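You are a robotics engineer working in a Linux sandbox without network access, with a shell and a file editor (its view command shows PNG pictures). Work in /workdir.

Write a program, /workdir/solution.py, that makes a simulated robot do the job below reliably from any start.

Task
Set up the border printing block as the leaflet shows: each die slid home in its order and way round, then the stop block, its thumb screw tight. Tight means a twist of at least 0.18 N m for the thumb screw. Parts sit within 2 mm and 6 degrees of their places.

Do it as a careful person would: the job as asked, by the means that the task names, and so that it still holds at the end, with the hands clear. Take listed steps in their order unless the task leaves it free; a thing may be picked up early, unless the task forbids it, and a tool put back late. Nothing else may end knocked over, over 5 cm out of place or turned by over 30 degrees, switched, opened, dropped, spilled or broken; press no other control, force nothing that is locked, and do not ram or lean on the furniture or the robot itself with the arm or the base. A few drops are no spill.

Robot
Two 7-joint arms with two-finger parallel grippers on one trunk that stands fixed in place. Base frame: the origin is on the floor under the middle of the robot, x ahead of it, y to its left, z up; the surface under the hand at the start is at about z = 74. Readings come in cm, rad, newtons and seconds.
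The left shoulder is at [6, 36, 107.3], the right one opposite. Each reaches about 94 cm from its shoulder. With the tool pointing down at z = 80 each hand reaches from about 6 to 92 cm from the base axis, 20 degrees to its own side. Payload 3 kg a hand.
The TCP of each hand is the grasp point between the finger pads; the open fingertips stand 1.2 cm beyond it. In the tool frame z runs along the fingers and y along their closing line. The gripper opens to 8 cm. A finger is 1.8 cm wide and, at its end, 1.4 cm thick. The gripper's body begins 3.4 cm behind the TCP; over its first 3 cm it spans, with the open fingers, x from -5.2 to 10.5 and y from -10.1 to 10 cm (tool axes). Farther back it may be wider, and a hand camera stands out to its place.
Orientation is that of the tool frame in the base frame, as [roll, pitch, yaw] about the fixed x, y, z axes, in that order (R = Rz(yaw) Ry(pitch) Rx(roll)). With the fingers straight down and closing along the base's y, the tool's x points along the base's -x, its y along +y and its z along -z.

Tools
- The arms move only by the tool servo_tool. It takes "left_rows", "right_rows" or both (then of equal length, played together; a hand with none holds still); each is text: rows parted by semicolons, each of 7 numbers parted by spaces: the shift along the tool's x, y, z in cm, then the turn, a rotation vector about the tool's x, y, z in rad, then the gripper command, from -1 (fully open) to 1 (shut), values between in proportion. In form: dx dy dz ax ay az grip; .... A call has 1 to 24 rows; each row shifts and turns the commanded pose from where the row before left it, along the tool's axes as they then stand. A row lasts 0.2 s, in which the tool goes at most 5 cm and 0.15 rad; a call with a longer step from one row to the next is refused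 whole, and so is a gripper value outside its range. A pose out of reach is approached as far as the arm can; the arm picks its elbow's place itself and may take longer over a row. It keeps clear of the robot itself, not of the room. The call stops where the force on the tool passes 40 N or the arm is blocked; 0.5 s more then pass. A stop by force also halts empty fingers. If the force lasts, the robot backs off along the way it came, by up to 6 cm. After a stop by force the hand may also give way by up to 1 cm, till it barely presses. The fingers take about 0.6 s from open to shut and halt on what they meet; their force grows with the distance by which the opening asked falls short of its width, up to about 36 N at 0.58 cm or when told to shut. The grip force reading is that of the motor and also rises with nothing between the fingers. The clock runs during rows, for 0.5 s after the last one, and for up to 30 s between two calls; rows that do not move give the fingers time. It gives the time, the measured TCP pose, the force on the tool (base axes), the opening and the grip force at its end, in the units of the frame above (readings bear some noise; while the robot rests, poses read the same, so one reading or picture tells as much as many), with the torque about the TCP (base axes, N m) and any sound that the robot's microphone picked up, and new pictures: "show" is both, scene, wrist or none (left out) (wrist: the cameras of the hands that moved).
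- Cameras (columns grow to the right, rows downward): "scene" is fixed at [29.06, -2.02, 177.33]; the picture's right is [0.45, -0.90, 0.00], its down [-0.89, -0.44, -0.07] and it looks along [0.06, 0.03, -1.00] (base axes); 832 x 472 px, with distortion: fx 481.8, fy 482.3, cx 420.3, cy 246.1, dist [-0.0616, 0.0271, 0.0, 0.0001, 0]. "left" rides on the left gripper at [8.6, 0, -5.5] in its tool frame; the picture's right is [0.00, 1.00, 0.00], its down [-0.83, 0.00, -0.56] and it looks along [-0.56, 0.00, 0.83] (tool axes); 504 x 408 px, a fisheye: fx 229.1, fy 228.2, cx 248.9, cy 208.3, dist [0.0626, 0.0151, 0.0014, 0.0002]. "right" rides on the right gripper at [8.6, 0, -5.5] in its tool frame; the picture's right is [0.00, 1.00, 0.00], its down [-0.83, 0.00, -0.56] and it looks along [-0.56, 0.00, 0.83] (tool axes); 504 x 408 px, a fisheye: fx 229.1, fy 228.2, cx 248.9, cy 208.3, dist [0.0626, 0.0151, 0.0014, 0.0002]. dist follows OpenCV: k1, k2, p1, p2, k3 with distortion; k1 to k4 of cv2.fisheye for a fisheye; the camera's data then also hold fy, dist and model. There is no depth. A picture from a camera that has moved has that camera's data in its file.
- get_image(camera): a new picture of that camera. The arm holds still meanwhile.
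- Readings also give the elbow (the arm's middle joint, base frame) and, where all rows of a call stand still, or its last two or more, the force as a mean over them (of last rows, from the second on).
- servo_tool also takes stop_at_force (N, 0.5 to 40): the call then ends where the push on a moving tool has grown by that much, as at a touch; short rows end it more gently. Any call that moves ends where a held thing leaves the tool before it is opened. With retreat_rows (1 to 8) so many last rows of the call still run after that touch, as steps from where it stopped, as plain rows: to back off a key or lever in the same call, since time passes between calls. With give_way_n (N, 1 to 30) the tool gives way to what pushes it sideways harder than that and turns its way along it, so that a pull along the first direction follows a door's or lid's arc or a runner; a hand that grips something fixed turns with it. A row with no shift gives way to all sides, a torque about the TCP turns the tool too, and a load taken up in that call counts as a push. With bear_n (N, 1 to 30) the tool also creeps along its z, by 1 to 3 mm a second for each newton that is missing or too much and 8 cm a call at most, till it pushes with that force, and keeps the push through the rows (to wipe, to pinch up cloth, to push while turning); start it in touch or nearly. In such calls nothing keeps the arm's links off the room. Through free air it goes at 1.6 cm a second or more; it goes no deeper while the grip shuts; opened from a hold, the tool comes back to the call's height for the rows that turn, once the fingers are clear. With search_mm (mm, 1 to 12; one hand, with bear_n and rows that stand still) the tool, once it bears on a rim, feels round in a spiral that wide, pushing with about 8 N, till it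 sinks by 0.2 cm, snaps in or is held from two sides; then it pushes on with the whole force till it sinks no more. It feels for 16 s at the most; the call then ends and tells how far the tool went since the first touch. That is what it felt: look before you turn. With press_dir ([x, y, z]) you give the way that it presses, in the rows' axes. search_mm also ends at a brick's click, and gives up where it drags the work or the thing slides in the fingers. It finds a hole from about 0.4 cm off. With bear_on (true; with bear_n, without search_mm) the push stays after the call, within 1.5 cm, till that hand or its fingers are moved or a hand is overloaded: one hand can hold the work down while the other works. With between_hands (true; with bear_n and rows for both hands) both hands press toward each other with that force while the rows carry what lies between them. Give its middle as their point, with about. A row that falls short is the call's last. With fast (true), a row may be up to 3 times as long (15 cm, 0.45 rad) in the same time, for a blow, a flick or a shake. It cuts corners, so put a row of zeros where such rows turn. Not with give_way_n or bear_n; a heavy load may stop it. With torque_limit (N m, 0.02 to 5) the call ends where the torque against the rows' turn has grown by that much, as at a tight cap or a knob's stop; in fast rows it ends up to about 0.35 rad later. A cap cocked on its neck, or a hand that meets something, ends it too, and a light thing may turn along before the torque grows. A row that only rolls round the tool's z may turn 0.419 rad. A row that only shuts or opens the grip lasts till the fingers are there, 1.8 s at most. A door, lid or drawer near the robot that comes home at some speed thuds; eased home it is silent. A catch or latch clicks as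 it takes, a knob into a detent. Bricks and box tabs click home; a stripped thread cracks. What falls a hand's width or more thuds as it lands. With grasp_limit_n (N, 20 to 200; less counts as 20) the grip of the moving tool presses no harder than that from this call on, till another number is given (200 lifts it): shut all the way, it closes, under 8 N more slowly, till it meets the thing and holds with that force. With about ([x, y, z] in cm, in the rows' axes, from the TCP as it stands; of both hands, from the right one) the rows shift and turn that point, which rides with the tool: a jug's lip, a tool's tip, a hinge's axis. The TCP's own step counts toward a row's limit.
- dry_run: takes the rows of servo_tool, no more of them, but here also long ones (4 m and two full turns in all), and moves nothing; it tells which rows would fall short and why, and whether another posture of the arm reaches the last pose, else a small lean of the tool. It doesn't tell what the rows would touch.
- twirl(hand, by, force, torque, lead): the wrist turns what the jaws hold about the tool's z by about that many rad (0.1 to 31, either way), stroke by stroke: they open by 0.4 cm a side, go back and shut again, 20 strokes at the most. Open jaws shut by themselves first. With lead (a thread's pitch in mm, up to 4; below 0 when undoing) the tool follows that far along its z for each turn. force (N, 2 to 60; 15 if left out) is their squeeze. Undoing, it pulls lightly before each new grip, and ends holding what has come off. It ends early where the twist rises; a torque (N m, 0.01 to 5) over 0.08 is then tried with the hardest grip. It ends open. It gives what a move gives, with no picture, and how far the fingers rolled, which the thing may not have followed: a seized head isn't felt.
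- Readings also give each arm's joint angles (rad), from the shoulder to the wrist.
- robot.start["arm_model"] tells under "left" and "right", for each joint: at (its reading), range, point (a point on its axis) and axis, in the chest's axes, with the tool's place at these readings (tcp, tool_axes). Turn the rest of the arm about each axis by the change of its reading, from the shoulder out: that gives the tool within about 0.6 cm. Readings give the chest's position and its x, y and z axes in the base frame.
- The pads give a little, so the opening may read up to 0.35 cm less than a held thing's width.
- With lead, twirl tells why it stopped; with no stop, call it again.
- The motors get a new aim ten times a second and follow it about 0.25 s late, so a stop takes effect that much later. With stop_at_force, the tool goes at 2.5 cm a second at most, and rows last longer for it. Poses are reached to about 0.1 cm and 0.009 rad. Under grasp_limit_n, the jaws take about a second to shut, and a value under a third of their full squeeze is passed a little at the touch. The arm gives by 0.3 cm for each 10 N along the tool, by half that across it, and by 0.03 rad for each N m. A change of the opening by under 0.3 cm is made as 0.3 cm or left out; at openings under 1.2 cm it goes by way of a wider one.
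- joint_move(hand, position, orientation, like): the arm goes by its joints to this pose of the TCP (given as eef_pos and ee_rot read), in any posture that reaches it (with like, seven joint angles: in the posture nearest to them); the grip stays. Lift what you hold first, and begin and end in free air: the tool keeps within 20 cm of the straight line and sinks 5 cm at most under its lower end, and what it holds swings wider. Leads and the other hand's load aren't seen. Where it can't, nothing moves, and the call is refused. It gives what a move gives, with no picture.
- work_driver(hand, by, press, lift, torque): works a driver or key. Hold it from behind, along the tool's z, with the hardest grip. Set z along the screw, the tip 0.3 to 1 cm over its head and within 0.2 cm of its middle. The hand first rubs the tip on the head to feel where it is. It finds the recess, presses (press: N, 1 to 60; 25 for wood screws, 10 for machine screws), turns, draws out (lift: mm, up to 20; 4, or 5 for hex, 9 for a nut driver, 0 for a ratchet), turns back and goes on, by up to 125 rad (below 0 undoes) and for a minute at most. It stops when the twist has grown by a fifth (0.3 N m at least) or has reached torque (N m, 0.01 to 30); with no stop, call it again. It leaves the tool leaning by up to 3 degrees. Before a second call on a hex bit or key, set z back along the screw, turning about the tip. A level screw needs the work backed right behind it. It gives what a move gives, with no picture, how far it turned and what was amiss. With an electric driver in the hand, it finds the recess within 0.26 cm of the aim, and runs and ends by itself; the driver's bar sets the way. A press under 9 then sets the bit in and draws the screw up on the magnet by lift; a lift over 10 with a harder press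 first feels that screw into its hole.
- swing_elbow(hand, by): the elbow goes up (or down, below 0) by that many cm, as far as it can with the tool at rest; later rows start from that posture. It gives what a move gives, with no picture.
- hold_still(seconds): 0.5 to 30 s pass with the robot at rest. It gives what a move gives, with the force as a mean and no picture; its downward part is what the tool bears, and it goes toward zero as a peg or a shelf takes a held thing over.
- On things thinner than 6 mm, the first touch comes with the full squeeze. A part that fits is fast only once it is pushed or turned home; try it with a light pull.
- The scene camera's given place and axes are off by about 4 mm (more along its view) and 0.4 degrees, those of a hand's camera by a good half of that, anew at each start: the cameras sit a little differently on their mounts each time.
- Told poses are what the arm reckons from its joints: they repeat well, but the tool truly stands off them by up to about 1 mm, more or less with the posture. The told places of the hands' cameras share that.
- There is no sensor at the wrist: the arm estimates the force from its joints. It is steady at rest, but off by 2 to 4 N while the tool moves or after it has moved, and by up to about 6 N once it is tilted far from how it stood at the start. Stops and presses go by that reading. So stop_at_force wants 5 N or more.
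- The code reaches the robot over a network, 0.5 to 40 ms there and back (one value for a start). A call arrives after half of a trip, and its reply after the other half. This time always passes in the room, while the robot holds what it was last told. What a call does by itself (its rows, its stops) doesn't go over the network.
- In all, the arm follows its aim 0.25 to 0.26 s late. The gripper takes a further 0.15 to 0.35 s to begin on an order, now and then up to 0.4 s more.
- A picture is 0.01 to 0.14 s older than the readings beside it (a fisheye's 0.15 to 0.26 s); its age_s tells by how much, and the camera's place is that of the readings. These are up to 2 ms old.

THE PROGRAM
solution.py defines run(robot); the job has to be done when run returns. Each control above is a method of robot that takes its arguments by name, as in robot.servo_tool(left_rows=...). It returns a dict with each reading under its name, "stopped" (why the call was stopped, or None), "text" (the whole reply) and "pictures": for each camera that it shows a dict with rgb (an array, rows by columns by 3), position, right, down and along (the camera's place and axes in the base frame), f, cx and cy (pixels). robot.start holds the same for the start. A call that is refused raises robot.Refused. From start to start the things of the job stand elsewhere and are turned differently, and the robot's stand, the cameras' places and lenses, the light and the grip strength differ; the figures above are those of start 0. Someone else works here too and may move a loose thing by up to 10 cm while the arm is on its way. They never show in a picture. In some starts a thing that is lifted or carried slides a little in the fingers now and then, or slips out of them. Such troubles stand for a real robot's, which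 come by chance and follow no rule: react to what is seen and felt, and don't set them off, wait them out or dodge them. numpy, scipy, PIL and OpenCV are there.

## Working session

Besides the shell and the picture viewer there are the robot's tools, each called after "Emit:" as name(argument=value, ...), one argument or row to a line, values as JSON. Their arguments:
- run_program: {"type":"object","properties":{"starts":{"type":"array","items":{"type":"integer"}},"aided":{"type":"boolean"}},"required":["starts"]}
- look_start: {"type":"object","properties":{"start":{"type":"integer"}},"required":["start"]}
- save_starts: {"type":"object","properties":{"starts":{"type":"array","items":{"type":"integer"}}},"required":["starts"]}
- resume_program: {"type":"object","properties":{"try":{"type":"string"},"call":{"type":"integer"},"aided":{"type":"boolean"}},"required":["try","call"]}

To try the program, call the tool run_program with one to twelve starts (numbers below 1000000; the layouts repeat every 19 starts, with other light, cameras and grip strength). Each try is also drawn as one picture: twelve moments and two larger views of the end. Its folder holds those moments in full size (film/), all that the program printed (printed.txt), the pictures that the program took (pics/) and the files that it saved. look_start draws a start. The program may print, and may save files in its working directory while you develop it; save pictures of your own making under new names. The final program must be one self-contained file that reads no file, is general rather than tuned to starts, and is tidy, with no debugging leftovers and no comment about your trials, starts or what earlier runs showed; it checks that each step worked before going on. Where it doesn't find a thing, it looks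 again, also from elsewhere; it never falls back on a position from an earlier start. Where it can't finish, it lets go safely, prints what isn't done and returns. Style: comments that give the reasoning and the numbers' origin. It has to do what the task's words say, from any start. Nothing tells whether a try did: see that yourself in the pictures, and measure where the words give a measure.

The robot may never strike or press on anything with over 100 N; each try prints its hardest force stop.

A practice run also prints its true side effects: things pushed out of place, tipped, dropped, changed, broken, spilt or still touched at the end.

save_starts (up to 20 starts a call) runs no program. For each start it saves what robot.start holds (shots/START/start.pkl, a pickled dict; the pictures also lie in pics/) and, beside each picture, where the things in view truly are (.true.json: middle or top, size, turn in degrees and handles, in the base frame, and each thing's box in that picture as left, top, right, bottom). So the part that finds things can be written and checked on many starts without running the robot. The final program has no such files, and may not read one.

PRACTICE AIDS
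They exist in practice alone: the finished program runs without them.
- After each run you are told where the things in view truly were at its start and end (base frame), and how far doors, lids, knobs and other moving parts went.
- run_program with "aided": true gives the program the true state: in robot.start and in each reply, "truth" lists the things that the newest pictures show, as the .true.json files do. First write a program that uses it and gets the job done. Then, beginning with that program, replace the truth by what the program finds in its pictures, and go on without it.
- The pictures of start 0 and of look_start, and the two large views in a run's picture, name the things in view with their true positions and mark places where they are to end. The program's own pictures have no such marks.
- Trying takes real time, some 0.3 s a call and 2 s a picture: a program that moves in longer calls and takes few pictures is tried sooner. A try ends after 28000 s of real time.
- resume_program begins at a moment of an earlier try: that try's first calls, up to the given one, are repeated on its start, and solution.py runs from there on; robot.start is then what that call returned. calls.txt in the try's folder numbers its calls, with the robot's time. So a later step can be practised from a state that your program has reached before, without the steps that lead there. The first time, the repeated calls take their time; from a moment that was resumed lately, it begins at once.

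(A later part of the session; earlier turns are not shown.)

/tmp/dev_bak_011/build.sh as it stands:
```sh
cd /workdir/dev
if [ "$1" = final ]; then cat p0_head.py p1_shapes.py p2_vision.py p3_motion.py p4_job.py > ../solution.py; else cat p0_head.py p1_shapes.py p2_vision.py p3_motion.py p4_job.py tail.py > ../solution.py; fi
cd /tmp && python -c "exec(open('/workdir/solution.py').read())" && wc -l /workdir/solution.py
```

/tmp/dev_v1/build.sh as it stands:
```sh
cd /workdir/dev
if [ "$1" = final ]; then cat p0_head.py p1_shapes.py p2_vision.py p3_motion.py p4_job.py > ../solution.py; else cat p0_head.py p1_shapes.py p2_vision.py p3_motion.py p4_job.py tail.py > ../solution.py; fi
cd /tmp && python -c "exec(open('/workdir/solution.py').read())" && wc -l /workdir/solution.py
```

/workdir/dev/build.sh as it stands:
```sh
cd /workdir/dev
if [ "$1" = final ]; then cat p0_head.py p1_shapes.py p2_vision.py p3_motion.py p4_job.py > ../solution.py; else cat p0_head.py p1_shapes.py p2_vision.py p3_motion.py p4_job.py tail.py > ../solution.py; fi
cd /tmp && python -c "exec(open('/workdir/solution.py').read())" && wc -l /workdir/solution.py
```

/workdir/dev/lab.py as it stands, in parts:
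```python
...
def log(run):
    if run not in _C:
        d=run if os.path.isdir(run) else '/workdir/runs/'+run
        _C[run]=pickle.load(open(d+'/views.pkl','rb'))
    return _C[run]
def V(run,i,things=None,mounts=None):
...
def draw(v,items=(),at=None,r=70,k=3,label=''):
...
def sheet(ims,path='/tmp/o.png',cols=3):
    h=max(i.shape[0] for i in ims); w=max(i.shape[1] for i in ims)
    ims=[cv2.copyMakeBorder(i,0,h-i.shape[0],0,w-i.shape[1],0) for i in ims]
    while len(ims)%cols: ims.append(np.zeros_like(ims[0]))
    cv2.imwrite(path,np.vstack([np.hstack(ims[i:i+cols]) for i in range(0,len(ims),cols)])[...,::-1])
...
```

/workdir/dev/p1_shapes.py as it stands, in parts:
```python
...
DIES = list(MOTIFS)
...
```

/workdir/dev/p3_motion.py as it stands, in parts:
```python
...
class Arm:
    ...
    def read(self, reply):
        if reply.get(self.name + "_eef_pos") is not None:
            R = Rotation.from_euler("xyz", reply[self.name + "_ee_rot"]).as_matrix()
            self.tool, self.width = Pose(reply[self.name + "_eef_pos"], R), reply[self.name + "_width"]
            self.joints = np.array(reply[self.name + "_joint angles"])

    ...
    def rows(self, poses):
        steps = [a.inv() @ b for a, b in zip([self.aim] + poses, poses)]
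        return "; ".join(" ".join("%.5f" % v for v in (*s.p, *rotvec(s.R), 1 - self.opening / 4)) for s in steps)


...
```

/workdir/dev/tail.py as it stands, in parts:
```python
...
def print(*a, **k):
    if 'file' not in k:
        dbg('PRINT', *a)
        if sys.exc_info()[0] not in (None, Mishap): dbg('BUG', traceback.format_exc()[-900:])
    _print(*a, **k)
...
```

```bash
cd /workdir/runs; for s in 42 45 47 48 49 50; do echo "== $s"; grep -E "STOPPED|BUG|PRINT|JOINTS|joint_move|twirl|check_all|SOUND|inspect" 017_start$s/dev.txt | cut -c1-210; done
```

```text
== 42
[44 81] PRINT The leaflet shows: lotus, fish, elephant, leaf, sun
[97 202] inspect lotus [0.02, -0.02, 0.01] 0.1 (1.0s)
[103 212] JOINTS servo_tool left [2.121, -0.658, -1.895, 2.335, -0.927, 0.812, 0.136]
[112 221] JOINTS servo_tool left [2.414, -0.511, -2.279, 2.433, -1.398, 0.426, 1.471]
[122 242] JOINTS servo_tool left [2.855, -1.353, -1.936, 1.861, -1.428, 0.888, -0.077]
[131 259] JOINTS servo_tool left [2.766, -1.354, -1.93, 1.936, -1.461, 0.904, -0.089]
[141 281] JOINTS servo_tool left [2.548, -1.312, -1.932, 2.114, -1.484, 0.876, -0.14]
[149 293] inspect fish [0.01, -0.02, -0.0] 0.2 (0.9s)
[195 373] inspect elephant [-0.02, 0.0, 0.02] 0.1 (0.9s)
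[218 409] STOPPED servo_tool stopped in row 9 (right hand): the force on the tool changed by as much as was asked; the  [[-0.9, -0.5, 0.7], 4.14, [0.4, -1.1, 0.9], 2.73]
[239 443] inspect leaf [0.0, -0.04, 0.0] 0.4 (1.0s)
[279 508] inspect sun [0.07, -0.02, 0.01] 0.1 (0.7s)
[315 560] inspect stop [-0.05, -0.04, -0.04] 0.3 (0.7s)
[321 570] JOINTS servo_tool left [2.683, -0.752, -1.765, 2.438, -1.061, 0.873, -0.248]
[330 582] JOINTS servo_tool left [2.772, -1.101, -1.995, 2.344, -1.491, 0.951, -0.963]
[340 597] JOINTS servo_tool left [2.37, -1.452, -2.047, 2.363, -1.934, 0.375, 0.124]
[358 631] STOPPED servo_tool stopped in row 10 (right hand): the force on the tool changed by as much as was asked; the [[-0.7, -0.7, -1.1], 2.52, [1.4, 1.7, -0.3], 2.48]
[364 641] JOINTS servo_tool left [2.674, -0.682, -2.122, 2.246, -0.932, 0.733, -0.365]
[373 659] JOINTS servo_tool left [2.655, -0.949, -2.142, 2.182, -1.253, 0.801, -0.209]
[376 706] twirl 12.497 [48.99, -12.83, 79.19]
[381 759] twirl 12.497 [48.98, -12.86, 79.13]
[382 765] JOINTS servo_tool left [2.655, -0.949, -2.14, 2.182, -1.253, 0.805, -0.209]
[386 812] twirl 12.497 [48.95, -12.83, 79.21]
[391 883] JOINTS twirl left [2.653, -0.953, -2.138, 2.182, -1.255, 0.806, -0.215]
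[391 883] twirl 8.709 [48.79, -12.83, 79.44]
[395 953] STOPPED twirl the twist at the wrist rose to the torque asked for [[-1.0, 0.5, 0.0], 5.59, [0.9, -0.7, -0.5], 3.95]
[395 953] twirl 6.964 [48.81, -12.85, 79.43]
[399 1011] twirl 12.497 [48.79, -12.88, 79.38]
[400 1016] JOINTS servo_tool left [2.651, -0.955, -2.136, 2.182, -1.257, 0.808, -0.213]
[414 1039] inspect screw [0.01, -0.02, -0.19] 0.2 (0.9s)
[423 1051] check_all lotus [0.07, 0.01, 0.01] 0.4 fish [0.08, 0.03, 0.0] 0.5 elephant [0.1, 0.03, 0.02] 0.6 leaf [0.13, -0.01, 0.01] 0.9 sun [0.14, 0.02, -0.0] 0.1 stop [0.05, -0.04, -0.03] 0.2 screw [0.06, -0.
[425 1058] PRINT The block is set up.
[425 1058] PRINT clock 1058.3 calls 425 views 81
== 45
[44 82] PRINT The leaflet shows: lotus, fish, elephant, leaf, sun
[104 208] inspect lotus [-0.05, -0.03, 0.01] 0.0 (1.2s)
[110 220] JOINTS servo_tool left [2.779, -0.995, -2.164, 1.534, -0.89, 1.107, 0.37]
[159 306] inspect fish [0.01, -0.02, 0.02] 0.1 (0.7s)
[203 376] inspect elephant [-0.07, 0.02, 0.01] 0.1 (0.7s)
[244 443] inspect leaf [-0.03, -0.0, 0.0] 0.1 (0.8s)
[284 503] inspect sun [0.04, -0.02, -0.01] 0.1 (0.7s)
[321 559] inspect stop [-0.01, -0.01, -0.05] 0.6 (0.7s)
[327 570] JOINTS servo_tool left [2.733, -0.892, -1.93, 2.061, -1.04, 1.004, -0.934]
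[336 582] JOINTS servo_tool left [2.81, -1.189, -2.044, 1.932, -1.335, 1.009, -1.731]
[343 595] JOINTS servo_tool right [2.169, -0.735, -1.745, 2.681, 0.564, 0.047, -1.855]
[346 597] JOINTS servo_tool left [2.477, -1.332, -2.08, 2.173, -1.356, 0.243, -0.37]
[352 610] JOINTS servo_tool right [2.56, -0.803, -2.056, 2.417, 0.496, 0.042, -1.801]
[363 623] JOINTS servo_tool right [2.658, -0.763, -2.201, 2.0, -0.881, 0.869, -0.6]
[369 633] STOPPED servo_tool stopped in row 6 (right hand): the force on the tool changed by as much as was asked; the  [[2.4, 0.4, -1.3], 2.55, [0.1, 1.2, 0.0], 2.44]
[372 638] JOINTS servo_tool right [2.567, -0.881, -2.152, 2.019, -0.974, 0.796, -0.595]
[374 644] STOPPED servo_tool stopped in row 10 (right hand): the force on the tool changed by as much as was asked; the [[2.5, 1.1, -0.6], 2.55, [-0.7, 0.1, 0.8], 2.44]
[380 654] JOINTS servo_tool left [2.662, -0.977, -2.065, 1.906, -1.07, 0.977, -0.445]
[382 656] JOINTS servo_tool right [2.611, -0.866, -2.162, 1.998, -0.995, 0.852, -0.555]
[389 671] JOINTS servo_tool left [2.728, -1.08, -2.168, 1.861, -1.168, 0.909, -0.408]
[391 675] JOINTS servo_tool right [2.644, -0.913, -2.208, 1.977, -1.042, 0.827, -0.531]
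[392 726] twirl 12.497 [59.99, -12.5, 79.31]
[395 780] twirl 12.497 [60.01, -12.61, 79.14]
[398 834] JOINTS twirl left [2.726, -1.084, -2.166, 1.861, -1.171, 0.911, -0.41]
[398 834] twirl 12.497 [59.97, -12.55, 79.18]
[400 838] JOINTS servo_tool right [2.485, -1.171, -1.976, 1.948, -1.311, 1.07, -0.44]
[402 896] twirl 12.497 [59.86, -12.55, 79.37]
[405 937] STOPPED twirl the twist at the wrist rose to the torque asked for [[-0.1, 0.4, 1.9], 5.59, [0.4, 0.6, 0.3], 3.95]
[405 937] twirl 3.334 [59.9, -12.55, 79.38]
[407 942] JOINTS servo_tool left [2.724, -1.086, -2.164, 1.861, -1.173, 0.913, -0.412]
[408 970] STOPPED twirl the twist at the wrist rose to the torque asked for [[0.3, 0.3, 1.6], 5.59, [0.8, 0.9, 0.2], 3.85]
[408 970] twirl 3.089 [59.95, -12.44, 79.34]
[409 972] JOINTS servo_tool right [2.484, -1.175, -1.979, 1.95, -1.312, 1.065, -0.438]
[416 984] JOINTS servo_tool left [2.724, -1.086, -2.164, 1.861, -1.173, 0.913, -0.408]
[419 993] JOINTS servo_tool right [2.45, -1.103, -1.913, 1.974, -1.23, 1.098, -0.215]
[423 995] inspect screw [0.06, -0.0, -0.04] 0.7 (0.6s)
[430 1005] JOINTS servo_tool right [2.655, -1.223, -1.826, 1.798, -1.276, 1.258, -1.576]
[432 1006] check_all lotus [-0.02, 0.01, 0.02] 0.3 fish [0.03, 0.02, 0.02] 0.0 elephant [0.03, 0.03, 0.01] 0.2 leaf [0.06, 0.01, -0.0] 0.8 sun [0.09, 0.02, -0.01] 0.2 stop [0.01, 0.01, -0.03] 0.4 screw [0.1, 0.
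[434 1013] PRINT The block is set up.
[434 1013] PRINT clock 1013.2 calls 434 views 85
== 47
[44 81] PRINT The leaflet shows: lotus, fish, elephant, leaf, sun
[61 136] STOPPED servo_tool stopped in row 11 (right hand): the held thing left the tool; the commanded pose is now th [[-1.4, 0.2, 0.3], 8.0, [2.3, 0.0, 0.1], 0.0]
[61 136] PRINT Trouble: the lotus slipped out
[114 225] inspect lotus [0.02, 0.0, 0.0] 0.1 (0.9s)
[120 237] JOINTS servo_tool left [1.957, -0.841, -1.47, 2.819, -1.208, 0.922, -1.686]
[129 251] JOINTS servo_tool left [2.276, -0.937, -1.943, 2.723, -1.602, 0.848, -2.356]
[138 267] JOINTS servo_tool left [2.845, -1.47, -1.775, 1.826, -1.525, 1.4, -0.058]
[147 285] JOINTS servo_tool left [2.717, -1.466, -1.798, 1.943, -1.557, 1.323, -0.066]
[156 304] JOINTS servo_tool left [2.489, -1.424, -1.806, 2.128, -1.573, 1.295, -0.113]
[163 314] inspect fish [0.01, 0.02, 0.01] 0.2 (1.2s)
[210 393] inspect elephant [-0.03, -0.03, 0.01] 0.2 (0.8s)
[233 428] STOPPED servo_tool stopped in row 11 (right hand): the force on the tool changed by as much as was asked; the [[-1.6, -0.5, -1.4], 4.12, [3.0, -0.9, 1.3], 2.73]
[249 455] inspect leaf [-0.0, 0.02, 0.01] 0.0 (1.1s)
[255 465] JOINTS servo_tool left [1.864, -1.103, -1.674, 2.386, -1.302, 1.164, -0.031]
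[264 478] JOINTS servo_tool left [1.976, -1.239, -1.902, 2.328, -1.546, 1.107, -0.843]
[273 494] JOINTS servo_tool left [2.845, -1.307, -1.888, 1.874, -1.407, 1.211, -0.068]
[283 512] JOINTS servo_tool left [2.752, -1.297, -1.899, 1.957, -1.424, 1.169, -0.075]
[290 520] inspect sun [0.02, 0.03, -0.0] 0.0 (0.7s)
[315 559] PRINT Trouble: the stop has slid too far in the fingers
[320 573] STOPPED servo_tool stopped in row 12 (right hand): the force on the tool changed by as much as was asked; the [[-2.3, -0.7, -1.1], 4.12, [0.5, 0.3, 1.3], 3.71]
[322 578] JOINTS servo_tool right [1.742, 0.335, -0.757, 2.587, 0.175, 0.164, 0.778]
[358 632] inspect stop [-0.06, -0.01, -0.04] 0.4 (0.7s)
[364 642] JOINTS servo_tool left [2.135, -1.34, -1.663, 2.093, -1.417, 1.377, -1.925]
[373 654] JOINTS servo_tool left [2.264, -1.422, -1.876, 1.979, -1.552, 1.23, -2.773]
[381 669] JOINTS servo_tool right [2.4, -0.665, -2.012, 2.871, -0.585, -0.307, -0.763]
[384 671] JOINTS servo_tool left [2.194, -1.438, -2.075, 2.464, -1.848, 0.37, -0.061]
[390 684] JOINTS servo_tool right [2.717, -0.803, -2.234, 2.611, -0.496, -0.295, -0.836]
[399 698] JOINTS servo_tool right [2.649, -0.709, -2.152, 2.271, -0.988, 0.661, -0.353]
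[402 706] STOPPED servo_tool stopped in row 8 (right hand): the force on the tool changed by as much as was asked; the  [[-1.6, -0.9, -0.3], 2.52, [2.4, -0.7, 2.5], 2.46]
[408 715] JOINTS servo_tool left [2.573, -0.585, -2.143, 2.351, -0.874, 0.646, -0.459]
[408 715] JOINTS servo_tool right [2.628, -0.749, -2.105, 2.246, -1.025, 0.752, -0.323]
[417 733] JOINTS servo_tool left [2.608, -0.826, -2.22, 2.269, -1.187, 0.682, -0.278]
[417 733] JOINTS servo_tool right [2.649, -0.838, -2.136, 2.217, -1.129, 0.764, -0.265]
[420 790] twirl 12.497 [49.37, -7.71, 79.1]
[423 847] twirl 12.497 [49.42, -7.67, 79.11]
[426 853] JOINTS servo_tool left [2.606, -0.827, -2.218, 2.269, -1.19, 0.684, -0.276]
[426 853] JOINTS servo_tool right [2.506, -1.072, -1.963, 2.196, -1.33, 0.981, -0.201]
[427 906] twirl 12.497 [49.41, -7.77, 79.23]
[431 952] STOPPED twirl the twist at the wrist rose to the torque asked for [[-2.4, -0.4, -0.6], 5.6, [1.2, 1.1, 1.1], 3.97]
[431 952] twirl 3.63 [49.42, -7.69, 79.27]
[435 988] JOINTS twirl left [2.604, -0.829, -2.215, 2.269, -1.194, 0.688, -0.274]
[435 988] JOINTS twirl right [2.503, -1.07, -1.965, 2.203, -1.34, 0.983, -0.29]
[435 988] STOPPED twirl the twist at the wrist rose to the torque asked for [[-2.1, 0.1, 0.1], 5.6, [2.3, -0.6, 1.4], 3.89]
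[435 988] twirl 4.067 [49.33, -7.67, 79.26]
[445 1009] JOINTS servo_tool right [2.457, -0.995, -1.881, 2.225, -1.237, 1.005, 0.019]
[449 1011] inspect screw [0.06, 0.02, -0.07] 0.9 (0.6s)
[456 1021] JOINTS servo_tool right [2.677, -1.161, -1.799, 2.021, -1.283, 1.201, -1.34]
[458 1022] check_all lotus [0.02, 0.02, 0.02] 0.3 fish [0.03, 0.0, 0.02] 0.3 elephant [0.04, 0.01, 0.02] 0.1 leaf [0.08, 0.04, 0.01] 0.8 sun [0.08, 0.04, 0.0] 0.2 stop [0.02, -0.01, -0.01] 0.4 screw [0.07, 0.01
[460 1030] PRINT The block is set up.
[460 1030] PRINT clock 1029.6 calls 460 views 88
== 48
[24 54] JOINTS servo_tool left [1.745, 0.419, -1.021, 2.396, 0.639, 0.614, 0.161]
[28 65] joint_move left [0.19, -0.89, -0.61, 2.78, -0.5, 1.2, -0.99]
[45 88] PRINT The leaflet shows: lotus, fish, elephant, leaf, sun
[95 204] inspect lotus [-0.06, 0.02, 0.0] 0.3 (1.1s)
[143 290] inspect fish [-0.03, -0.01, 0.01] 0.2 (0.7s)
[187 363] inspect elephant [0.11, 0.01, 0.0] 0.1 (0.9s)
[229 433] inspect leaf [0.04, -0.0, -0.0] 0.1 (1.1s)
[286 526] inspect sun [0.02, -0.01, 0.0] 0.0 (0.7s)
[310 562] STOPPED servo_tool stopped in row 1 (left hand): the force on the tool passed its limit at 40 N (the readings [[-0.2, -0.7, -0.9], 4.5, [0.0, 1.2, 0.6], 4.12]
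[322 579] inspect stop [-0.08, -0.01, -0.04] 0.7 (0.7s)
[389 636] JOINTS servo_tool right [-1.189, -0.824, 1.941, 2.271, 1.086, 0.876, -1.546]
[396 649] STOPPED servo_tool stopped in row 9 (right hand): the force on the tool changed by as much as was asked; the  [[0.0, -0.6, -0.1], 2.52, [0.2, 2.0, 1.8], 2.45]
[398 652] JOINTS servo_tool right [-1.241, -0.848, 2.014, 2.257, 1.148, 0.836, -1.573]
[407 669] JOINTS servo_tool right [-1.239, -0.846, 2.011, 2.255, 1.141, 0.84, -1.574]
[414 724] twirl 12.497 [44.44, -2.25, 79.04]
[416 731] JOINTS servo_tool right [-1.386, -0.763, 2.187, 2.253, 1.068, 0.696, -1.545]
[419 779] twirl 12.497 [44.37, -2.2, 79.14]
[424 833] twirl 12.497 [44.33, -2.14, 79.21]
[425 838] JOINTS servo_tool right [-1.37, -0.787, 2.169, 2.244, 1.093, 0.721, -1.311]
[429 887] STOPPED twirl the twist at the wrist rose to the torque asked for [[-0.3, 0.2, 0.8], 5.6, [0.4, 2.0, 1.2], 3.95]
[429 887] twirl 4.957 [44.41, -2.17, 79.33]
[433 935] STOPPED twirl the twist at the wrist rose to the torque asked for [[-0.6, 0.1, 0.1], 5.6, [0.3, 0.9, 2.9], 3.95]
[433 935] twirl 4.468 [44.43, -2.18, 79.38]
[434 937] JOINTS servo_tool right [-1.367, -0.792, 2.166, 2.244, 1.105, 0.723, -1.557]
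[443 956] JOINTS servo_tool right [-1.255, -0.749, 2.023, 2.274, 1.033, 0.794, -1.265]
[447 958] inspect screw [0.01, -0.02, -0.12] 0.3 (0.6s)
[454 968] JOINTS servo_tool right [-1.422, -0.656, 2.243, 2.053, 0.742, 0.792, -2.402]
[456 970] check_all lotus [-0.01, -0.03, 0.01] 0.9 fish [-0.02, -0.02, 0.01] 0.0 elephant [0.01, 0.01, 0.0] 0.5 leaf [0.03, -0.01, -0.01] 1.3 sun [0.05, -0.02, -0.01] 0.0 stop [0.06, -0.01, -0.04] 0.2 screw [0.
[458 977] PRINT The block is set up.
[458 977] PRINT clock 977.1 calls 458 views 82
== 49
[45 83] PRINT The leaflet shows: lotus, fish, elephant, leaf, sun
[97 203] inspect lotus [-0.14, -0.03, 0.0] 0.6 (0.8s)
[128 253] PRINT Trouble: the fish drags the holder along
[161 312] inspect fish [0.01, -0.02, 0.01] 0.4 (0.7s)
[205 383] inspect elephant [-0.04, 0.02, 0.01] 0.4 (0.7s)
[245 449] inspect leaf [-0.0, -0.0, 0.01] 0.0 (1.0s)
[285 512] inspect sun [0.02, 0.02, 0.01] 0.2 (0.7s)
[321 569] inspect stop [-0.04, -0.03, -0.03] 0.1 (0.7s)
[387 738] twirl 12.497 [64.63, -21.47, 79.11]
[391 787] twirl 12.497 [64.55, -21.51, 79.16]
[396 841] twirl 12.497 [64.56, -21.51, 79.16]
[401 904] STOPPED twirl the twist at the wrist rose to the torque asked for [[-3.5, 1.1, 1.7], 5.59, [0.2, 0.3, -0.4], 3.93]
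[401 904] twirl 7.348 [64.52, -21.52, 79.33]
[405 966] STOPPED twirl the twist at the wrist rose to the torque asked for [[-3.0, 1.2, 0.9], 5.59, [-1.2, 0.0, 1.5], 3.84]
[405 966] twirl 8.116 [64.39, -21.51, 79.3]
[421 995] inspect screw [0.0, 0.01, -0.02] 0.2 (0.8s)
[430 1007] check_all lotus [-0.0, -0.01, 0.02] 0.2 fish [0.02, 0.01, 0.02] 0.1 elephant [0.03, 0.05, 0.02] 0.1 leaf [0.08, 0.01, 0.01] 1.0 sun [0.09, 0.02, 0.0] 0.4 stop [0.17, -0.01, -0.03] 0.1 screw [0.06, 0.
[432 1014] PRINT The block is set up.
[432 1014] PRINT clock 1014.0 calls 432 views 84
== 50
[46 81] PRINT The leaflet shows: lotus, fish, elephant, leaf, sun
[60 132] JOINTS servo_tool right [1.73, 0.03, -1.525, 2.857, 0.126, 0.286, 2.07]
[98 202] inspect lotus [-0.03, 0.02, 0.0] 0.1 (1.0s)
[146 285] inspect fish [-0.03, -0.0, 0.01] 0.0 (1.1s)
[191 361] inspect elephant [0.01, 0.01, 0.01] 0.0 (1.1s)
[236 435] inspect leaf [0.03, -0.01, 0.01] 0.2 (0.8s)
[276 495] inspect sun [0.04, 0.02, -0.01] 0.2 (0.8s)
[312 549] inspect stop [-0.07, 0.0, -0.04] 0.2 (0.7s)
[318 560] JOINTS servo_tool left [2.698, -0.876, -2.169, 1.742, -0.853, 1.005, 0.918]
[327 572] JOINTS servo_tool left [2.724, -1.002, -2.354, 1.796, -1.084, 0.635, 1.881]
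[339 599] JOINTS servo_tool left [2.655, -0.768, -1.868, 2.267, -1.007, 0.904, 0.571]
[348 611] JOINTS servo_tool left [2.793, -0.997, -2.082, 2.241, -1.344, 0.848, 1.649]
[355 624] JOINTS servo_tool right [2.039, -0.75, -1.628, 2.841, 0.525, -0.021, -1.812]
[358 626] JOINTS servo_tool left [2.468, -1.356, -2.072, 2.243, -1.649, 0.26, -0.084]
[364 638] JOINTS servo_tool right [2.431, -0.836, -1.948, 2.588, 0.482, -0.072, -1.815]
[373 652] JOINTS servo_tool right [2.604, -0.614, -2.286, 2.244, -0.833, 0.641, -0.644]
[382 671] JOINTS servo_tool left [2.719, -0.941, -2.046, 1.99, -1.077, 0.955, -0.312]
[382 671] JOINTS servo_tool right [2.505, -0.682, -2.182, 2.238, -0.941, 0.707, -0.581]
[391 688] JOINTS servo_tool left [2.761, -1.08, -2.124, 1.951, -1.229, 0.916, -0.244]
[391 688] JOINTS servo_tool right [2.552, -0.735, -2.243, 2.218, -1.007, 0.681, -0.538]
[394 745] twirl 12.497 [54.62, -16.91, 79.09]
[398 803] twirl 12.497 [54.62, -17.0, 79.14]
[400 807] JOINTS servo_tool left [2.759, -1.08, -2.122, 1.953, -1.23, 0.918, -0.246]
[400 807] JOINTS servo_tool right [2.304, -1.075, -1.965, 2.189, -1.34, 0.984, -0.403]
[401 859] twirl 12.497 [54.59, -17.0, 79.12]
[405 904] STOPPED twirl the twist at the wrist rose to the torque asked for [[0.2, 0.4, -1.2], 5.6, [-0.7, -0.4, 0.2], 3.94]
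[405 904] twirl 3.508 [54.56, -16.92, 79.36]
[408 923] STOPPED twirl the twist at the wrist rose to the torque asked for [[-0.1, 0.2, -0.4], 5.6, [-1.7, -0.6, 0.2], 3.89]
[408 923] twirl 0.559 [54.66, -16.93, 79.25]
[409 926] JOINTS servo_tool left [2.759, -1.082, -2.122, 1.951, -1.232, 0.92, -0.244]
[409 926] JOINTS servo_tool right [2.311, -1.066, -1.974, 2.189, -1.332, 0.972, -0.401]
[419 947] JOINTS servo_tool right [2.26, -0.993, -1.885, 2.213, -1.229, 1.007, -0.187]
[423 949] inspect screw [0.06, 0.02, -0.13] 0.9 (1.0s)
[430 959] JOINTS servo_tool right [2.463, -1.143, -1.798, 2.065, -1.274, 1.185, -1.52]
[432 961] check_all lotus [-0.01, 0.03, 0.0] 0.5 fish [-0.02, -0.0, 0.01] 0.1 elephant [0.02, 0.02, 0.01] 0.2 leaf [0.04, -0.0, -0.01] 0.5 sun [0.07, 0.01, -0.02] 0.0 stop [0.05, -0.01, -0.05] 0.1 screw [0.07, 
[434 968] PRINT The block is set up.
[434 968] PRINT clock 967.8 calls 434 views 83
```

```bash
cd /workdir/runs; awk -F'[][ ]' '$2>=286 && $2<=322' 017_start48/dev.txt | cut -c1-230; grep -E "^ *(30[5-9]|31[0-2])[ .:]" 017_start48/calls.txt | cut -c1-260; echo; awk -F'[][ ]' '$2>=112 && $2<=161' 017_start49/dev.txt | cut -c1-200
```

```text
[286 526] track_holder v62 holder [44.52, 7.25, 74.8] [-90.9, -0.0, -0.0] ERR [-0.08, -0.03, -0.01] yaw -91.0 tilt 0 c 0.72 e 0.44 (0.4s)
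[286 526] track v62 True sun [44.45, 3.47, 76.2] [-90.9, 0.0, -0.0] ERR [-0.05, -0.03, -0.04] yaw -91.0 tilt 0 1.07 (0.6s)
[286 526] inspect sun [0.02, -0.01, 0.0] 0.0 (0.7s)
[287 526] plan stop left direct True cost 0.0 open 6.2 tool [28.42, 2.02, 76.52] [-1.6, 0.0, 180.0] (0.0s)
[291 530] track v63 True stop [28.31, 2.1, 75.52] [178.7, -0.0, 0.0] ERR [-0.09, -0.0, 0.04] yaw 179.0 tilt 0 0.84 (0.5s)
[292 530] plan stop left direct True cost 0.0 open 6.2 tool [28.31, 2.1, 76.52] [-1.3, 0.0, 180.0] (0.0s)
[295 534] track v64 True stop [28.37, 2.08, 75.53] [178.7, -0.0, 0.0] ERR [-0.03, -0.02, 0.05] yaw 179.0 tilt 0 0.78 (0.8s)
[296 534] plan stop left direct True cost 0.0 open 6.2 tool [28.37, 2.08, 76.53] [-1.3, 0.0, 180.0] (0.0s)
[299 542] grip stop 3.70 (0.0s)
[301 545] check_grasp v65 [0.03, 0.05, 0.91] [179.9, -1.9, -180.0] m 0.73 e 0.29 stop ERR [0.02, -0.05, 0.06] yaw 179.0 tilt 0 (0.5s)
[304 550] check_grasp v66 [-0.05, -0.05, 0.87] [179.9, -0.4, -180.0] m 0.87 e 0.35 stop ERR [-0.03, 0.0, 0.09] yaw -91.0 tilt 2 (0.4s)
[304 550] track_holder v66 holder [44.49, 7.26, 74.8] [-90.9, -0.0, -0.0] ERR [-0.11, -0.02, -0.01] yaw -91.0 tilt 0 c 0.74 e 0.37 (0.2s)
[306 552] check_grasp v67 [0.03, -0.02, 0.87] [-180.0, 1.0, 180.0] m 0.90 e 0.37 stop ERR [-0.06, 0.06, 0.04] yaw -91.0 tilt 1 (0.7s)
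[306 552] track_holder v67 holder [44.52, 7.26, 74.8] [-90.9, -0.0, 0.0] ERR [-0.08, -0.01, -0.01] yaw -91.0 tilt 0 c 0.72 e 0.31 (0.3s)
[310 562] STOPPED servo_tool stopped in row 1 (left hand): the force on the tool passed its limit at 40 N (the readings [[-0.2, -0.7, -0.9], 4.5, [0.0, 1.2, 0.6], 4.12]
[312 565] grip stop 3.70 (0.0s)
[313 565] check_grasp v68 [0.02, -0.03, 0.91] [180.0, 0.8, 180.0] m 0.82 e 0.32 stop ERR [-0.07, 0.09, 0.05] yaw -91.0 tilt 0 (0.5s)
[313 565] track_holder v68 holder [44.53, 7.25, 74.8] [-90.9, -0.0, 0.0] ERR [-0.07, -0.03, -0.01] yaw -91.0 tilt 0 c 0.87 e 0.32 (0.2s)
[322 579] track_holder v69 holder [44.5, 7.26, 74.8] [-90.8, -0.0, 0.0] ERR [-0.1, -0.01, -0.01] yaw -91.0 tilt 0 c 0.72 e 0.43 (0.5s)
[322 579] track v69 True stop [44.39, -1.0, 76.92] [-90.1, -0.0, 0.0] ERR [-0.11, -0.0, 0.04] yaw -91.0 tilt 0 0.95 (0.7s)
[322 579] inspect stop [-0.08, -0.01, -0.04] 0.7 (0.7s)
305 552.5 s servo_tool
306 552.5 s get_image
307 555.8 s servo_tool
308 557.7 s servo_tool
309 560.5 s servo_tool
310 561.5 s servo_tool
311 563.4 s servo_tool
312 565.1 s servo_tool

[112 223] check_grasp v28 [-0.06, -0.01, 2.68] [-180.0, 0.1, -180.0] m 1.25 e 0.30 fish ERR [-0.02, 0.04, 0.04] yaw 45.0 tilt 0 (0.7s)
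[115 229] check_grasp v29 [-0.01, 0.0, 2.65] [179.9, -0.8, -180.0] m 1.17 e 0.28 fish ERR [-0.07, -0.05, 0.07] yaw -89.0 tilt 0 (0.7s)
[115 229] track_holder v29 holder [64.7, -13.68, 74.81] [-88.5, -0.0, -0.0] ERR [0.1, -1.46, -0.0] yaw -88.0 tilt 0 c 0.80 e 0.26 (0.3s)
[117 232] check_grasp v30 [-0.05, -0.05, 2.71] [-179.8, 1.4, -179.8] m 1.13 e 0.24 fish ERR [-0.04, -0.03, -0.01] yaw -89.0 tilt 1 (0.8s)
[117 232] track_holder v30 holder [64.67, -13.34, 74.8] [-88.5, -0.0, -0.0] ERR [0.07, -1.12, -0.01] yaw -88.0 tilt 0 c 0.83 e 0.24 (0.3s)
[123 245] grip fish 2.73 (0.0s)
[124 245] check_grasp v31 [0.04, 0.0, 2.51] [-179.8, 1.7, -179.8] m 1.13 e 0.24 fish ERR [0.0, 0.08, 0.01] yaw -88.0 tilt 1 (0.6s)
[124 245] track_holder v31 holder [64.7, -13.37, 74.8] [-88.3, -0.0, 0.0] ERR [0.1, -1.15, -0.01] yaw -88.0 tilt 0 c 0.80 e 0.23 (0.3s)
[128 253] check_grasp v32 [0.02, -0.01, 2.46] [-179.8, 1.7, 180.0] m 1.10 e 0.22 fish ERR [0.01, 0.03, 0.01] yaw -88.0 tilt 1 (0.7s)
[128 253] track_holder v32 holder [64.64, -12.18, 74.8] [-88.5, -0.0, 0.0] ERR [0.04, 0.05, -0.01] yaw -88.0 tilt 0 c 0.80 e 0.27 (1.1s)
[128 253] PRINT Trouble: the fish drags the holder along
[130 259] recover  (0.0s)
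[131 259] plan fish right direct True cost 0.0 open 5.2 tool [64.71, -17.93, 78.86] [-88.2, -1.8, -179.8] (0.0s)
[135 264] track_holder v33 holder [64.65, -12.18, 74.8] [-88.4, 0.1, -0.0] ERR [0.05, 0.05, -0.01] yaw -88.0 tilt 0 c 0.80 e 0.28 (0.9s)
[135 264] track v33 True fish [64.79, -18.02, 76.2] [-87.4, 0.1, -0.0] ERR [-0.01, -0.02, -0.0] yaw -88.0 tilt 0 1.16 (1.3s)
[136 264] plan fish right direct True cost 0.0 open 5.2 tool [64.79, -18.02, 78.75] [-87.4, 0.1, 180.0] (0.0s)
[139 269] track_holder v34 holder [64.63, -12.16, 74.81] [-88.6, 0.1, -0.0] ERR [0.03, 0.06, -0.0] yaw -88.0 tilt 0 c 0.84 e 0.35 (0.8s)
[139 269] track v34 True fish [64.77, -17.99, 76.21] [-88.0, 0.1, -0.0] ERR [-0.03, 0.01, 0.01] yaw -88.0 tilt 0 1.12 (1.5s)
[140 269] plan fish right direct True cost 0.0 open 5.2 tool [64.77, -17.99, 78.76] [-88.0, 0.1, 180.0] (0.0s)
[143 278] grip fish 2.73 (0.0s)
[144 278] check_grasp v35 [0.12, 0.01, 2.58] [-0.1, 0.5, 179.9] m 1.06 e 0.22 fish ERR [0.0, -0.04, 0.06] yaw -88.0 tilt 1 (0.7s)
[144 278] track_holder v35 holder [64.54, -12.26, 74.81] [-88.8, 0.0, 0.0] ERR [0.04, -0.04, -0.0] yaw -89.0 tilt 0 c 0.79 e 0.26 (0.3s)
[148 287] check_grasp v36 [0.11, 0.0, 2.62] [-0.0, 1.6, 180.0] m 1.00 e 0.19 fish ERR [0.0, -0.02, 0.02] yaw -89.0 tilt 1 (0.6s)
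[148 287] track_holder v36 holder [64.57, -12.21, 74.81] [-88.7, -0.0, -0.0] ERR [-0.03, 0.01, 0.0] yaw -89.0 tilt 0 c 0.82 e 0.27 (0.7s)
[152 295] check_grasp v37 [0.18, 0.0, 2.55] [-0.0, 0.3, -180.0] m 1.06 e 0.21 fish ERR [-0.07, -0.15, 0.11] yaw -89.0 tilt 1 (0.7s)
[152 295] track_holder v37 holder [64.54, -12.2, 74.8] [-88.6, 0.1, 0.0] ERR [-0.06, 0.02, -0.01] yaw -89.0 tilt 0 c 0.77 e 0.28 (1.1s)
[161 312] track_holder v38 holder [64.45, -11.95, 74.8] [-88.9, 0.1, -0.0] ERR [-0.05, -0.03, -0.01] yaw -89.0 tilt 0 c 0.81 e 0.42 (0.5s)
[161 312] track v38 True fish [64.32, -6.15, 76.22] [-88.5, 0.1, 0.0] ERR [0.02, 0.05, 0.02] yaw -89.0 tilt 0 1.08 (0.7s)
[161 312] inspect fish [0.01, -0.02, 0.01] 0.4 (0.7s)
```

```bash
cd /workdir; awk -F'[][ ]' '$2>=70 && $2<=111' runs/017_start49/dev.txt | grep -E "holder|inspect|grip" | cut -c1-170
cat > solution.py <<'E'
def run(robot):
    s=robot.start
    print(s['left_eef_pos'],s['left_ee_rot'],s['left_ft_force'],s['left_torque'],s['left_width'],s['left_grip_force'],s['left_joint angles'])
    r=robot.get_image(camera='left')
    print([ (t['name'],t['centre'],t['tilt']) for t in r.get('truth',[]) if 'stop' in t['name'] or 'holder' in t['name']])
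    r=robot.servo_tool(left_rows='0 0 0 0 0 0 %f'%(1-4.5/4),show='wrist')
    print(r['text'][:900])
E
```

```text
[71 153] grip lotus 2.73 (0.0s)
[72 153] track_holder v20 holder [64.48, -14.1, 74.81] [-90.2, -0.0, -0.0] ERR [-0.02, -0.07, -0.0] yaw -90.0 tilt 0 c 0.75 e 0.21 (0.3s)
[76 162] track_holder v21 holder [64.52, -14.01, 74.81] [-90.1, -0.0, -0.0] ERR [0.02, 0.01, -0.0] yaw -90.0 tilt 0 c 0.79 e 0.24 (0.7s)
[80 170] track_holder v22 holder [64.52, -13.97, 74.81] [-90.0, -0.0, 0.0] ERR [0.02, -0.04, 0.0] yaw -90.0 tilt 0 c 0.80 e 0.28 (0.7s)
[84 179] track_holder v23 holder [64.47, -13.92, 74.81] [-89.9, 0.1, -0.0] ERR [-0.03, 0.0, -0.0] yaw -90.0 tilt 0 c 0.72 e 0.32 (0.7s)
[88 188] track_holder v24 holder [64.46, -13.87, 74.81] [-89.8, 0.0, 0.0] ERR [-0.04, 0.05, -0.0] yaw -90.0 tilt 0 c 0.68 e 0.30 (0.7s)
[97 203] track_holder v25 holder [64.62, -13.73, 74.8] [-88.6, -0.0, 0.0] ERR [0.02, -1.51, -0.01] yaw -88.0 tilt 0 c 0.79 e 0.29 (0.5s)
[97 203] inspect lotus [-0.14, -0.03, 0.0] 0.6 (0.8s)
[110 220] grip fish 2.73 (0.0s)
```

Emit:
resume_program(
  try="017_start48",
  call=309,
  aided=true,
)

```text
start 48: the program ran to its end; ended at 562 s after 2 calls; force stops 1, the hardest at 40 N; side effects: none; picture: runs/018_start48/film.png
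truly, at the start (base frame, cm): lotus die middle [43.0, -22.9, 76.2], turned 176.0 degrees; fish die middle [25.5, 19.0, 76.2], turned 81.0 degrees; elephant die middle [42.0, -15.8, 76.2], turned -142.0 degrees; leaf die middle [57.5, 24.4, 76.2], turned 180.0 degrees; sun die middle [58.7, 4.0, 76.1], turned -105.0 degrees; stop block middle [28.4, 2.1, 75.5], turned 179.0 degrees; thumb screw middle [51.2, 10.2, 76.1], turned -84.0 degrees; printing block leaflet middle [75.7, 3.1, 87.3], turned -92.0 degrees; die holder middle [44.5, 6.0, 76.0], turned -90.0 degrees; grey project board middle [41.5, 6.0, 74.4], turned -90.0 degrees; screw rest middle [34.5, 34.0, 75.7], turned -90.0 degrees
truly, at the end (base frame, cm): lotus die middle [44.7, 16.3, 77.6], turned -91.0 degrees; fish die middle [44.7, 13.1, 77.6], turned -91.0 degrees; elephant die middle [44.7, 9.9, 77.6], turned -91.0 degrees; leaf die middle [44.6, 6.7, 77.6], turned -91.0 degrees; sun die middle [44.5, 3.5, 77.6], turned -91.0 degrees; stop block middle [44.5, -1.5, 76.9], turned -91.0 degrees; thumb screw middle [51.5, 10.0, 76.1], turned -29.0 degrees; grey project board middle [41.5, 6.0, 74.4], turned -90.0 degrees; die holder middle [44.6, 7.3, 76.0], turned -91.0 degrees; printing block leaflet middle [75.7, 3.1, 87.3], turned -92.0 degrees; screw rest middle [34.5, 34.0, 75.7], turned -90.0 degrees
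[44.45, -1.5, 77.91] [3.136, -0.011, 1.559] [-0.2, -0.1, 0.9] [0.09, 0.01, -0.04] 3.7 42.8 [1.417, 0.623, -0.581, 2.197, 0.686, 0.513, -1.278]
[('stop block', [44.5, -1.5, 77.0], 1), ('die holder', [44.6, 7.3, 76.0], 0)]
clock: 561.5
left_eef_pos: [44.45, -1.49, 77.91]
left_ee_rot: [-3.141, -0.017, 1.558]
left_ft_force: [-0.2, -0.7, -0.9]
left_mean force: [-0.96, 0.43, 2.81]
left_torque: [0.11, -0.04, -0.09]
left_width: 4.5
left_grip_force: 0.0
left_joint angles: [1.421, 0.625, -0.586, 2.192, 0.677, 0.524, -1.271]
left_elbow: [14.09, 12.9, 128.91]
right_eef_pos: [33.58, -49.8, 104.37]
right_ee_rot: [-3.142, -0.002, -2.185]
right_ft_force: [0.0, 1.2, 0.6]
right_mean force: [0.09, 1.27, 0.7]
right_torque: [-0.24, 0.05, -0.01]
right_width: 4.12
right_grip_force: 0.0
right_joint angles: [-0.309, -0.764, -0.15, 2.819, -0.12, 1.086, -1.318]
right_elbow: [-9.58, -32.29, 135.8]
left joints allow a turn about the tool's z of: [3.491, -3.665]
chest position: [-0.02, -0.02, 107.3]
chest axes: [[1.0, 0.0, 0.0], [0.0, 1.0, 0.0001], [0.0, -0.0001, 1.0]]
stops so far: 1, the hardest at 40 N
stopped in row 1 (left hand)
```

```bash
cd /workdir; cat > solution.py <<'E'
def run(robot):
    r=robot.servo_tool(left_rows='0 0 0 0 0 0 1;0 0 0 0 0 0 1',show='wrist')
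    print(r['left_ft_force'],r['left_width'],r['left_grip_force'])
    r=robot.servo_tool(left_rows='0 0 0 0 0 0 %f'%(1-4.5/4),show='wrist')
    print(r['stopped'], r['left_ft_force'],r['left_width'])
E
```

```text
(no output)
```

Emit:
resume_program(
  try="017_start48",
  call=309,
)

```text
start 48: the program ran to its end; ended at 562 s after 2 calls; force stops 1, the hardest at 40 N; side effects: none; picture: runs/019_start48/film.png
truly, at the start (base frame, cm): lotus die middle [43.0, -22.9, 76.2], turned 176.0 degrees; fish die middle [25.5, 19.0, 76.2], turned 81.0 degrees; elephant die middle [42.0, -15.8, 76.2], turned -142.0 degrees; leaf die middle [57.5, 24.4, 76.2], turned 180.0 degrees; sun die middle [58.7, 4.0, 76.1], turned -105.0 degrees; stop block middle [28.4, 2.1, 75.5], turned 179.0 degrees; thumb screw middle [51.2, 10.2, 76.1], turned -84.0 degrees; printing block leaflet middle [75.7, 3.1, 87.3], turned -92.0 degrees; die holder middle [44.5, 6.0, 76.0], turned -90.0 degrees; grey project board middle [41.5, 6.0, 74.4], turned -90.0 degrees; screw rest middle [34.5, 34.0, 75.7], turned -90.0 degrees
truly, at the end (base frame, cm): lotus die middle [44.7, 16.3, 77.6], turned -91.0 degrees; fish die middle [44.7, 13.1, 77.6], turned -91.0 degrees; elephant die middle [44.7, 9.9, 77.6], turned -91.0 degrees; leaf die middle [44.6, 6.7, 77.6], turned -91.0 degrees; sun die middle [44.5, 3.5, 77.6], turned -91.0 degrees; stop block middle [44.5, -1.5, 76.9], turned -91.0 degrees; thumb screw middle [51.5, 10.0, 76.1], turned -29.0 degrees; grey project board middle [41.5, 6.0, 74.4], turned -90.0 degrees; die holder middle [44.6, 7.3, 76.0], turned -91.0 degrees; printing block leaflet middle [75.7, 3.1, 87.3], turned -92.0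 degrees; screw rest middle [34.5, 34.0, 75.7], turned -90.0 degrees
[0.0, -0.1, 0.7] 3.7 43.3
stopped in row 1 (left hand): the force on the tool passed its limit at 40 N (the readings are from after the stop); the commanded pose is now the measured one [0.0, -1.1, -0.3] 4.5
```

```bash
cd /workdir; sh dev/build.sh; awk -F'[][ ]' '$2>=70 && $2<=97' runs/017_start49/dev.txt | grep -E "check_grasp|track v" | cut -c1-170
cat > /tmp/a.py <<'E'
exec(open('/workdir/dev/lab.py').read())
run='017_start49'
ims=[]
for i in (23,24,25):
    v=V(run,i); t=v.e['truth']; print(i,[np.round(p,2).tolist() for p,R,w in v.e['tools']][1], t['lotus']['centre'],t['lotus']['yaw'],t['holder']['centre'])
    ims.append(draw(v,[('holder',v.things['holder'])],k=1))
sheet(ims)
E
python /tmp/a.py
```

```text
1977 /workdir/solution.py
[72 153] check_grasp v20 [0.16, 0.03, 2.48] [-0.0, 1.4, -179.8] m 0.97 e 0.21 lotus ERR [-0.02, -0.11, 0.07] yaw -90.0 tilt 1 (0.5s)
[76 162] check_grasp v21 [0.15, 0.01, 2.48] [-0.0, 1.4, 179.9] m 0.94 e 0.21 lotus ERR [0.0, -0.11, 0.08] yaw -90.0 tilt 1 (0.6s)
[80 170] check_grasp v22 [0.13, 0.02, 2.47] [-0.1, 1.5, 180.0] m 0.91 e 0.20 lotus ERR [-0.08, -0.02, 0.08] yaw -90.0 tilt 1 (0.5s)
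[84 179] check_grasp v23 [0.11, 0.02, 2.46] [0.0, 1.3, 180.0] m 0.93 e 0.20 lotus ERR [-0.06, -0.01, 0.11] yaw -90.0 tilt 1 (0.6s)
[88 188] check_grasp v24 [0.11, -0.0, 2.47] [0.0, 1.0, 179.9] m 0.93 e 0.21 lotus ERR [-0.05, -0.08, 0.07] yaw -90.0 tilt 1 (0.5s)
[97 203] track v25 True lotus [64.36, -4.59, 76.2] [-87.9, -0.0, 0.0] ERR [-0.04, 0.11, -0.0] yaw -88.0 tilt 0 1.14 (0.7s)
23 [64.45, -10.94, 78.87] [64.5, -11.0, 77.7] -90.0 [64.5, -13.9, 76.0]
24 [64.44, -6.9, 78.84] [64.5, -6.9, 77.7] -90.0 [64.5, -13.9, 76.0]
25 [64.34, -9.32, 85.81] [64.4, -4.7, 77.6] -88.0 [64.6, -12.2, 76.0]
```

View /tmp/o.png

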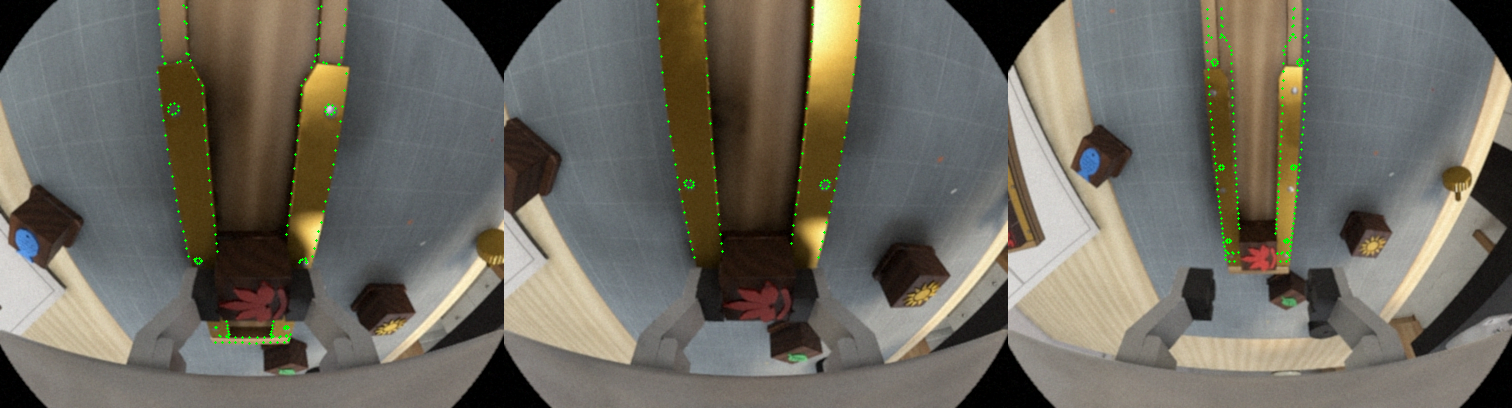

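```bash
cd /workdir; cat > /tmp/a.py <<'E'
exec(open('/workdir/dev/lab.py').read())
for s in (42,45,47,48,49,50):
  run='017_start%d'%s; L=log(run); cur=None; rows=[]
  for i,e in enumerate(L):
    if e['by'].startswith('check_grasp<sight') and e['holds'] in DIES:
        h=e['hand']=='right'; p,R,w=e['tools'][h]; t=e['truth'].get(e['holds'])
        if p[2]<79.3:
            if cur!=e['holds']: cur=e['holds']; rows.append([cur,e['hand'][0]]); z0=p[2]; R0=R; rows[-1].append('%.2f'%z0)
            hx=np.array(e['things']['holder'][1])[:,0]
            rows[-1].append('%+.2f/%+.1f%s'%(p[2]-z0,np.degrees(R[:,2]@hx),'' if not t else '^' if t['centre'][2]>77.65 else ''))
  print(s)
  for r in rows: print('  ',*r)
E
python /tmp/a.py
```

```text
42
45
47
48
49
50
```

```bash
cd /workdir; sed -i "s/e\['by'\].startswith('check_grasp<sight')/e['by'].startswith('check_grasp')/" /tmp/a.py; python /tmp/a.py
```

```text
42
   lotus r 78.79 +0.00/-0.1^ -0.03/-0.2^ -0.04/-0.2^ -0.02/-0.1^ -0.03/-0.1^
   fish l 78.82 +0.00/+14.6^ -0.02/+14.6^ -0.03/+14.6^ -0.01/+14.5^
   elephant r 78.79 +0.00/-0.3^ +0.03/-0.3^ +0.03/-0.2^
   leaf r 78.70 +0.00/+0.0^ +0.01/-0.0 +0.00/+0.1
   sun r 78.73 +0.00/+0.2^ +0.02/+0.3^
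45
   lotus r 78.76 +0.00/+0.1^ +0.00/-0.0^ +0.00/+0.0 -0.02/+0.0 +0.00/+0.1
   fish r 78.86 +0.00/+14.8^ -0.02/+14.8^ -0.03/+14.8^ -0.04/+14.8^
   elephant r 78.74 +0.00/-0.1^ +0.00/-0.1^ -0.01/-0.2^
   leaf r 78.85 +0.00/-0.2^ -0.01/-0.1^
   sun r 78.77 +0.00/+0.1^ -0.01/-0.0^
47
   lotus r 78.72 +0.00/+0.0^ +0.00/+0.1^ +0.02/+0.1^ +0.00/+0.2 -0.01/+0.2
   fish l 78.78 +0.00/-0.2^ -0.02/-0.1^ -0.02/-0.1^ -0.03/-0.1^
   elephant r 78.74 +0.00/+0.1^ -0.01/+0.1 -0.02/+0.2
   leaf r 78.69 +0.00/+0.1^ +0.01/-0.0^
   sun l 78.79 +0.00/+0.2^ -0.02/+0.0^
48
   lotus r 78.75 +0.00/-0.1 +0.02/-0.1 -0.01/-0.1 -0.01/-0.2^ -0.02/-0.1
   fish r 78.66 +0.00/+0.1^ -0.01/+0.2^ +0.02/+0.2^ +0.01/+0.2^
   elephant r 78.62 +0.00/-0.0 +0.00/-0.0 +0.00/-0.0
   leaf l 78.81 +0.00/-0.1^ +0.01/-0.0^
   sun l 78.74 +0.00/-0.1^
49
   lotus r 78.86 +0.00/-0.2^ +0.00/-0.2^ -0.01/-0.2^ +0.01/-0.3^ -0.02/-0.1^
   fish r 78.82 +0.00/+0.1^ -0.04/+0.1^ +0.12/+0.1^ +0.12/+0.0^ +0.14/-0.0^
   elephant r 78.87 +0.00/+0.2^ -0.03/+0.2^ -0.02/+0.2^
   leaf r 78.75 +0.00/+0.1^ +0.01/+0.1
   sun r 78.67 +0.00/+0.3^ +0.01/+0.5
50
   lotus r 78.93 +0.00/+0.1^ +0.02/+0.1^ +0.03/+0.2^ +0.02/+0.1^ -0.01/+0.1^
   fish r 78.88 +0.00/+0.0^ -0.01/+0.0 -0.01/+0.0 +0.00/+0.1
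   elephant r 78.88 +0.00/+0.2 +0.03/+0.2^ +0.01/+0.2
   leaf r 78.91 +0.00/+0.3^ +0.03/+0.3^ +0.01/+0.4
   sun r 78.85 +0.00/+0.4^ -0.01/+0.4
```

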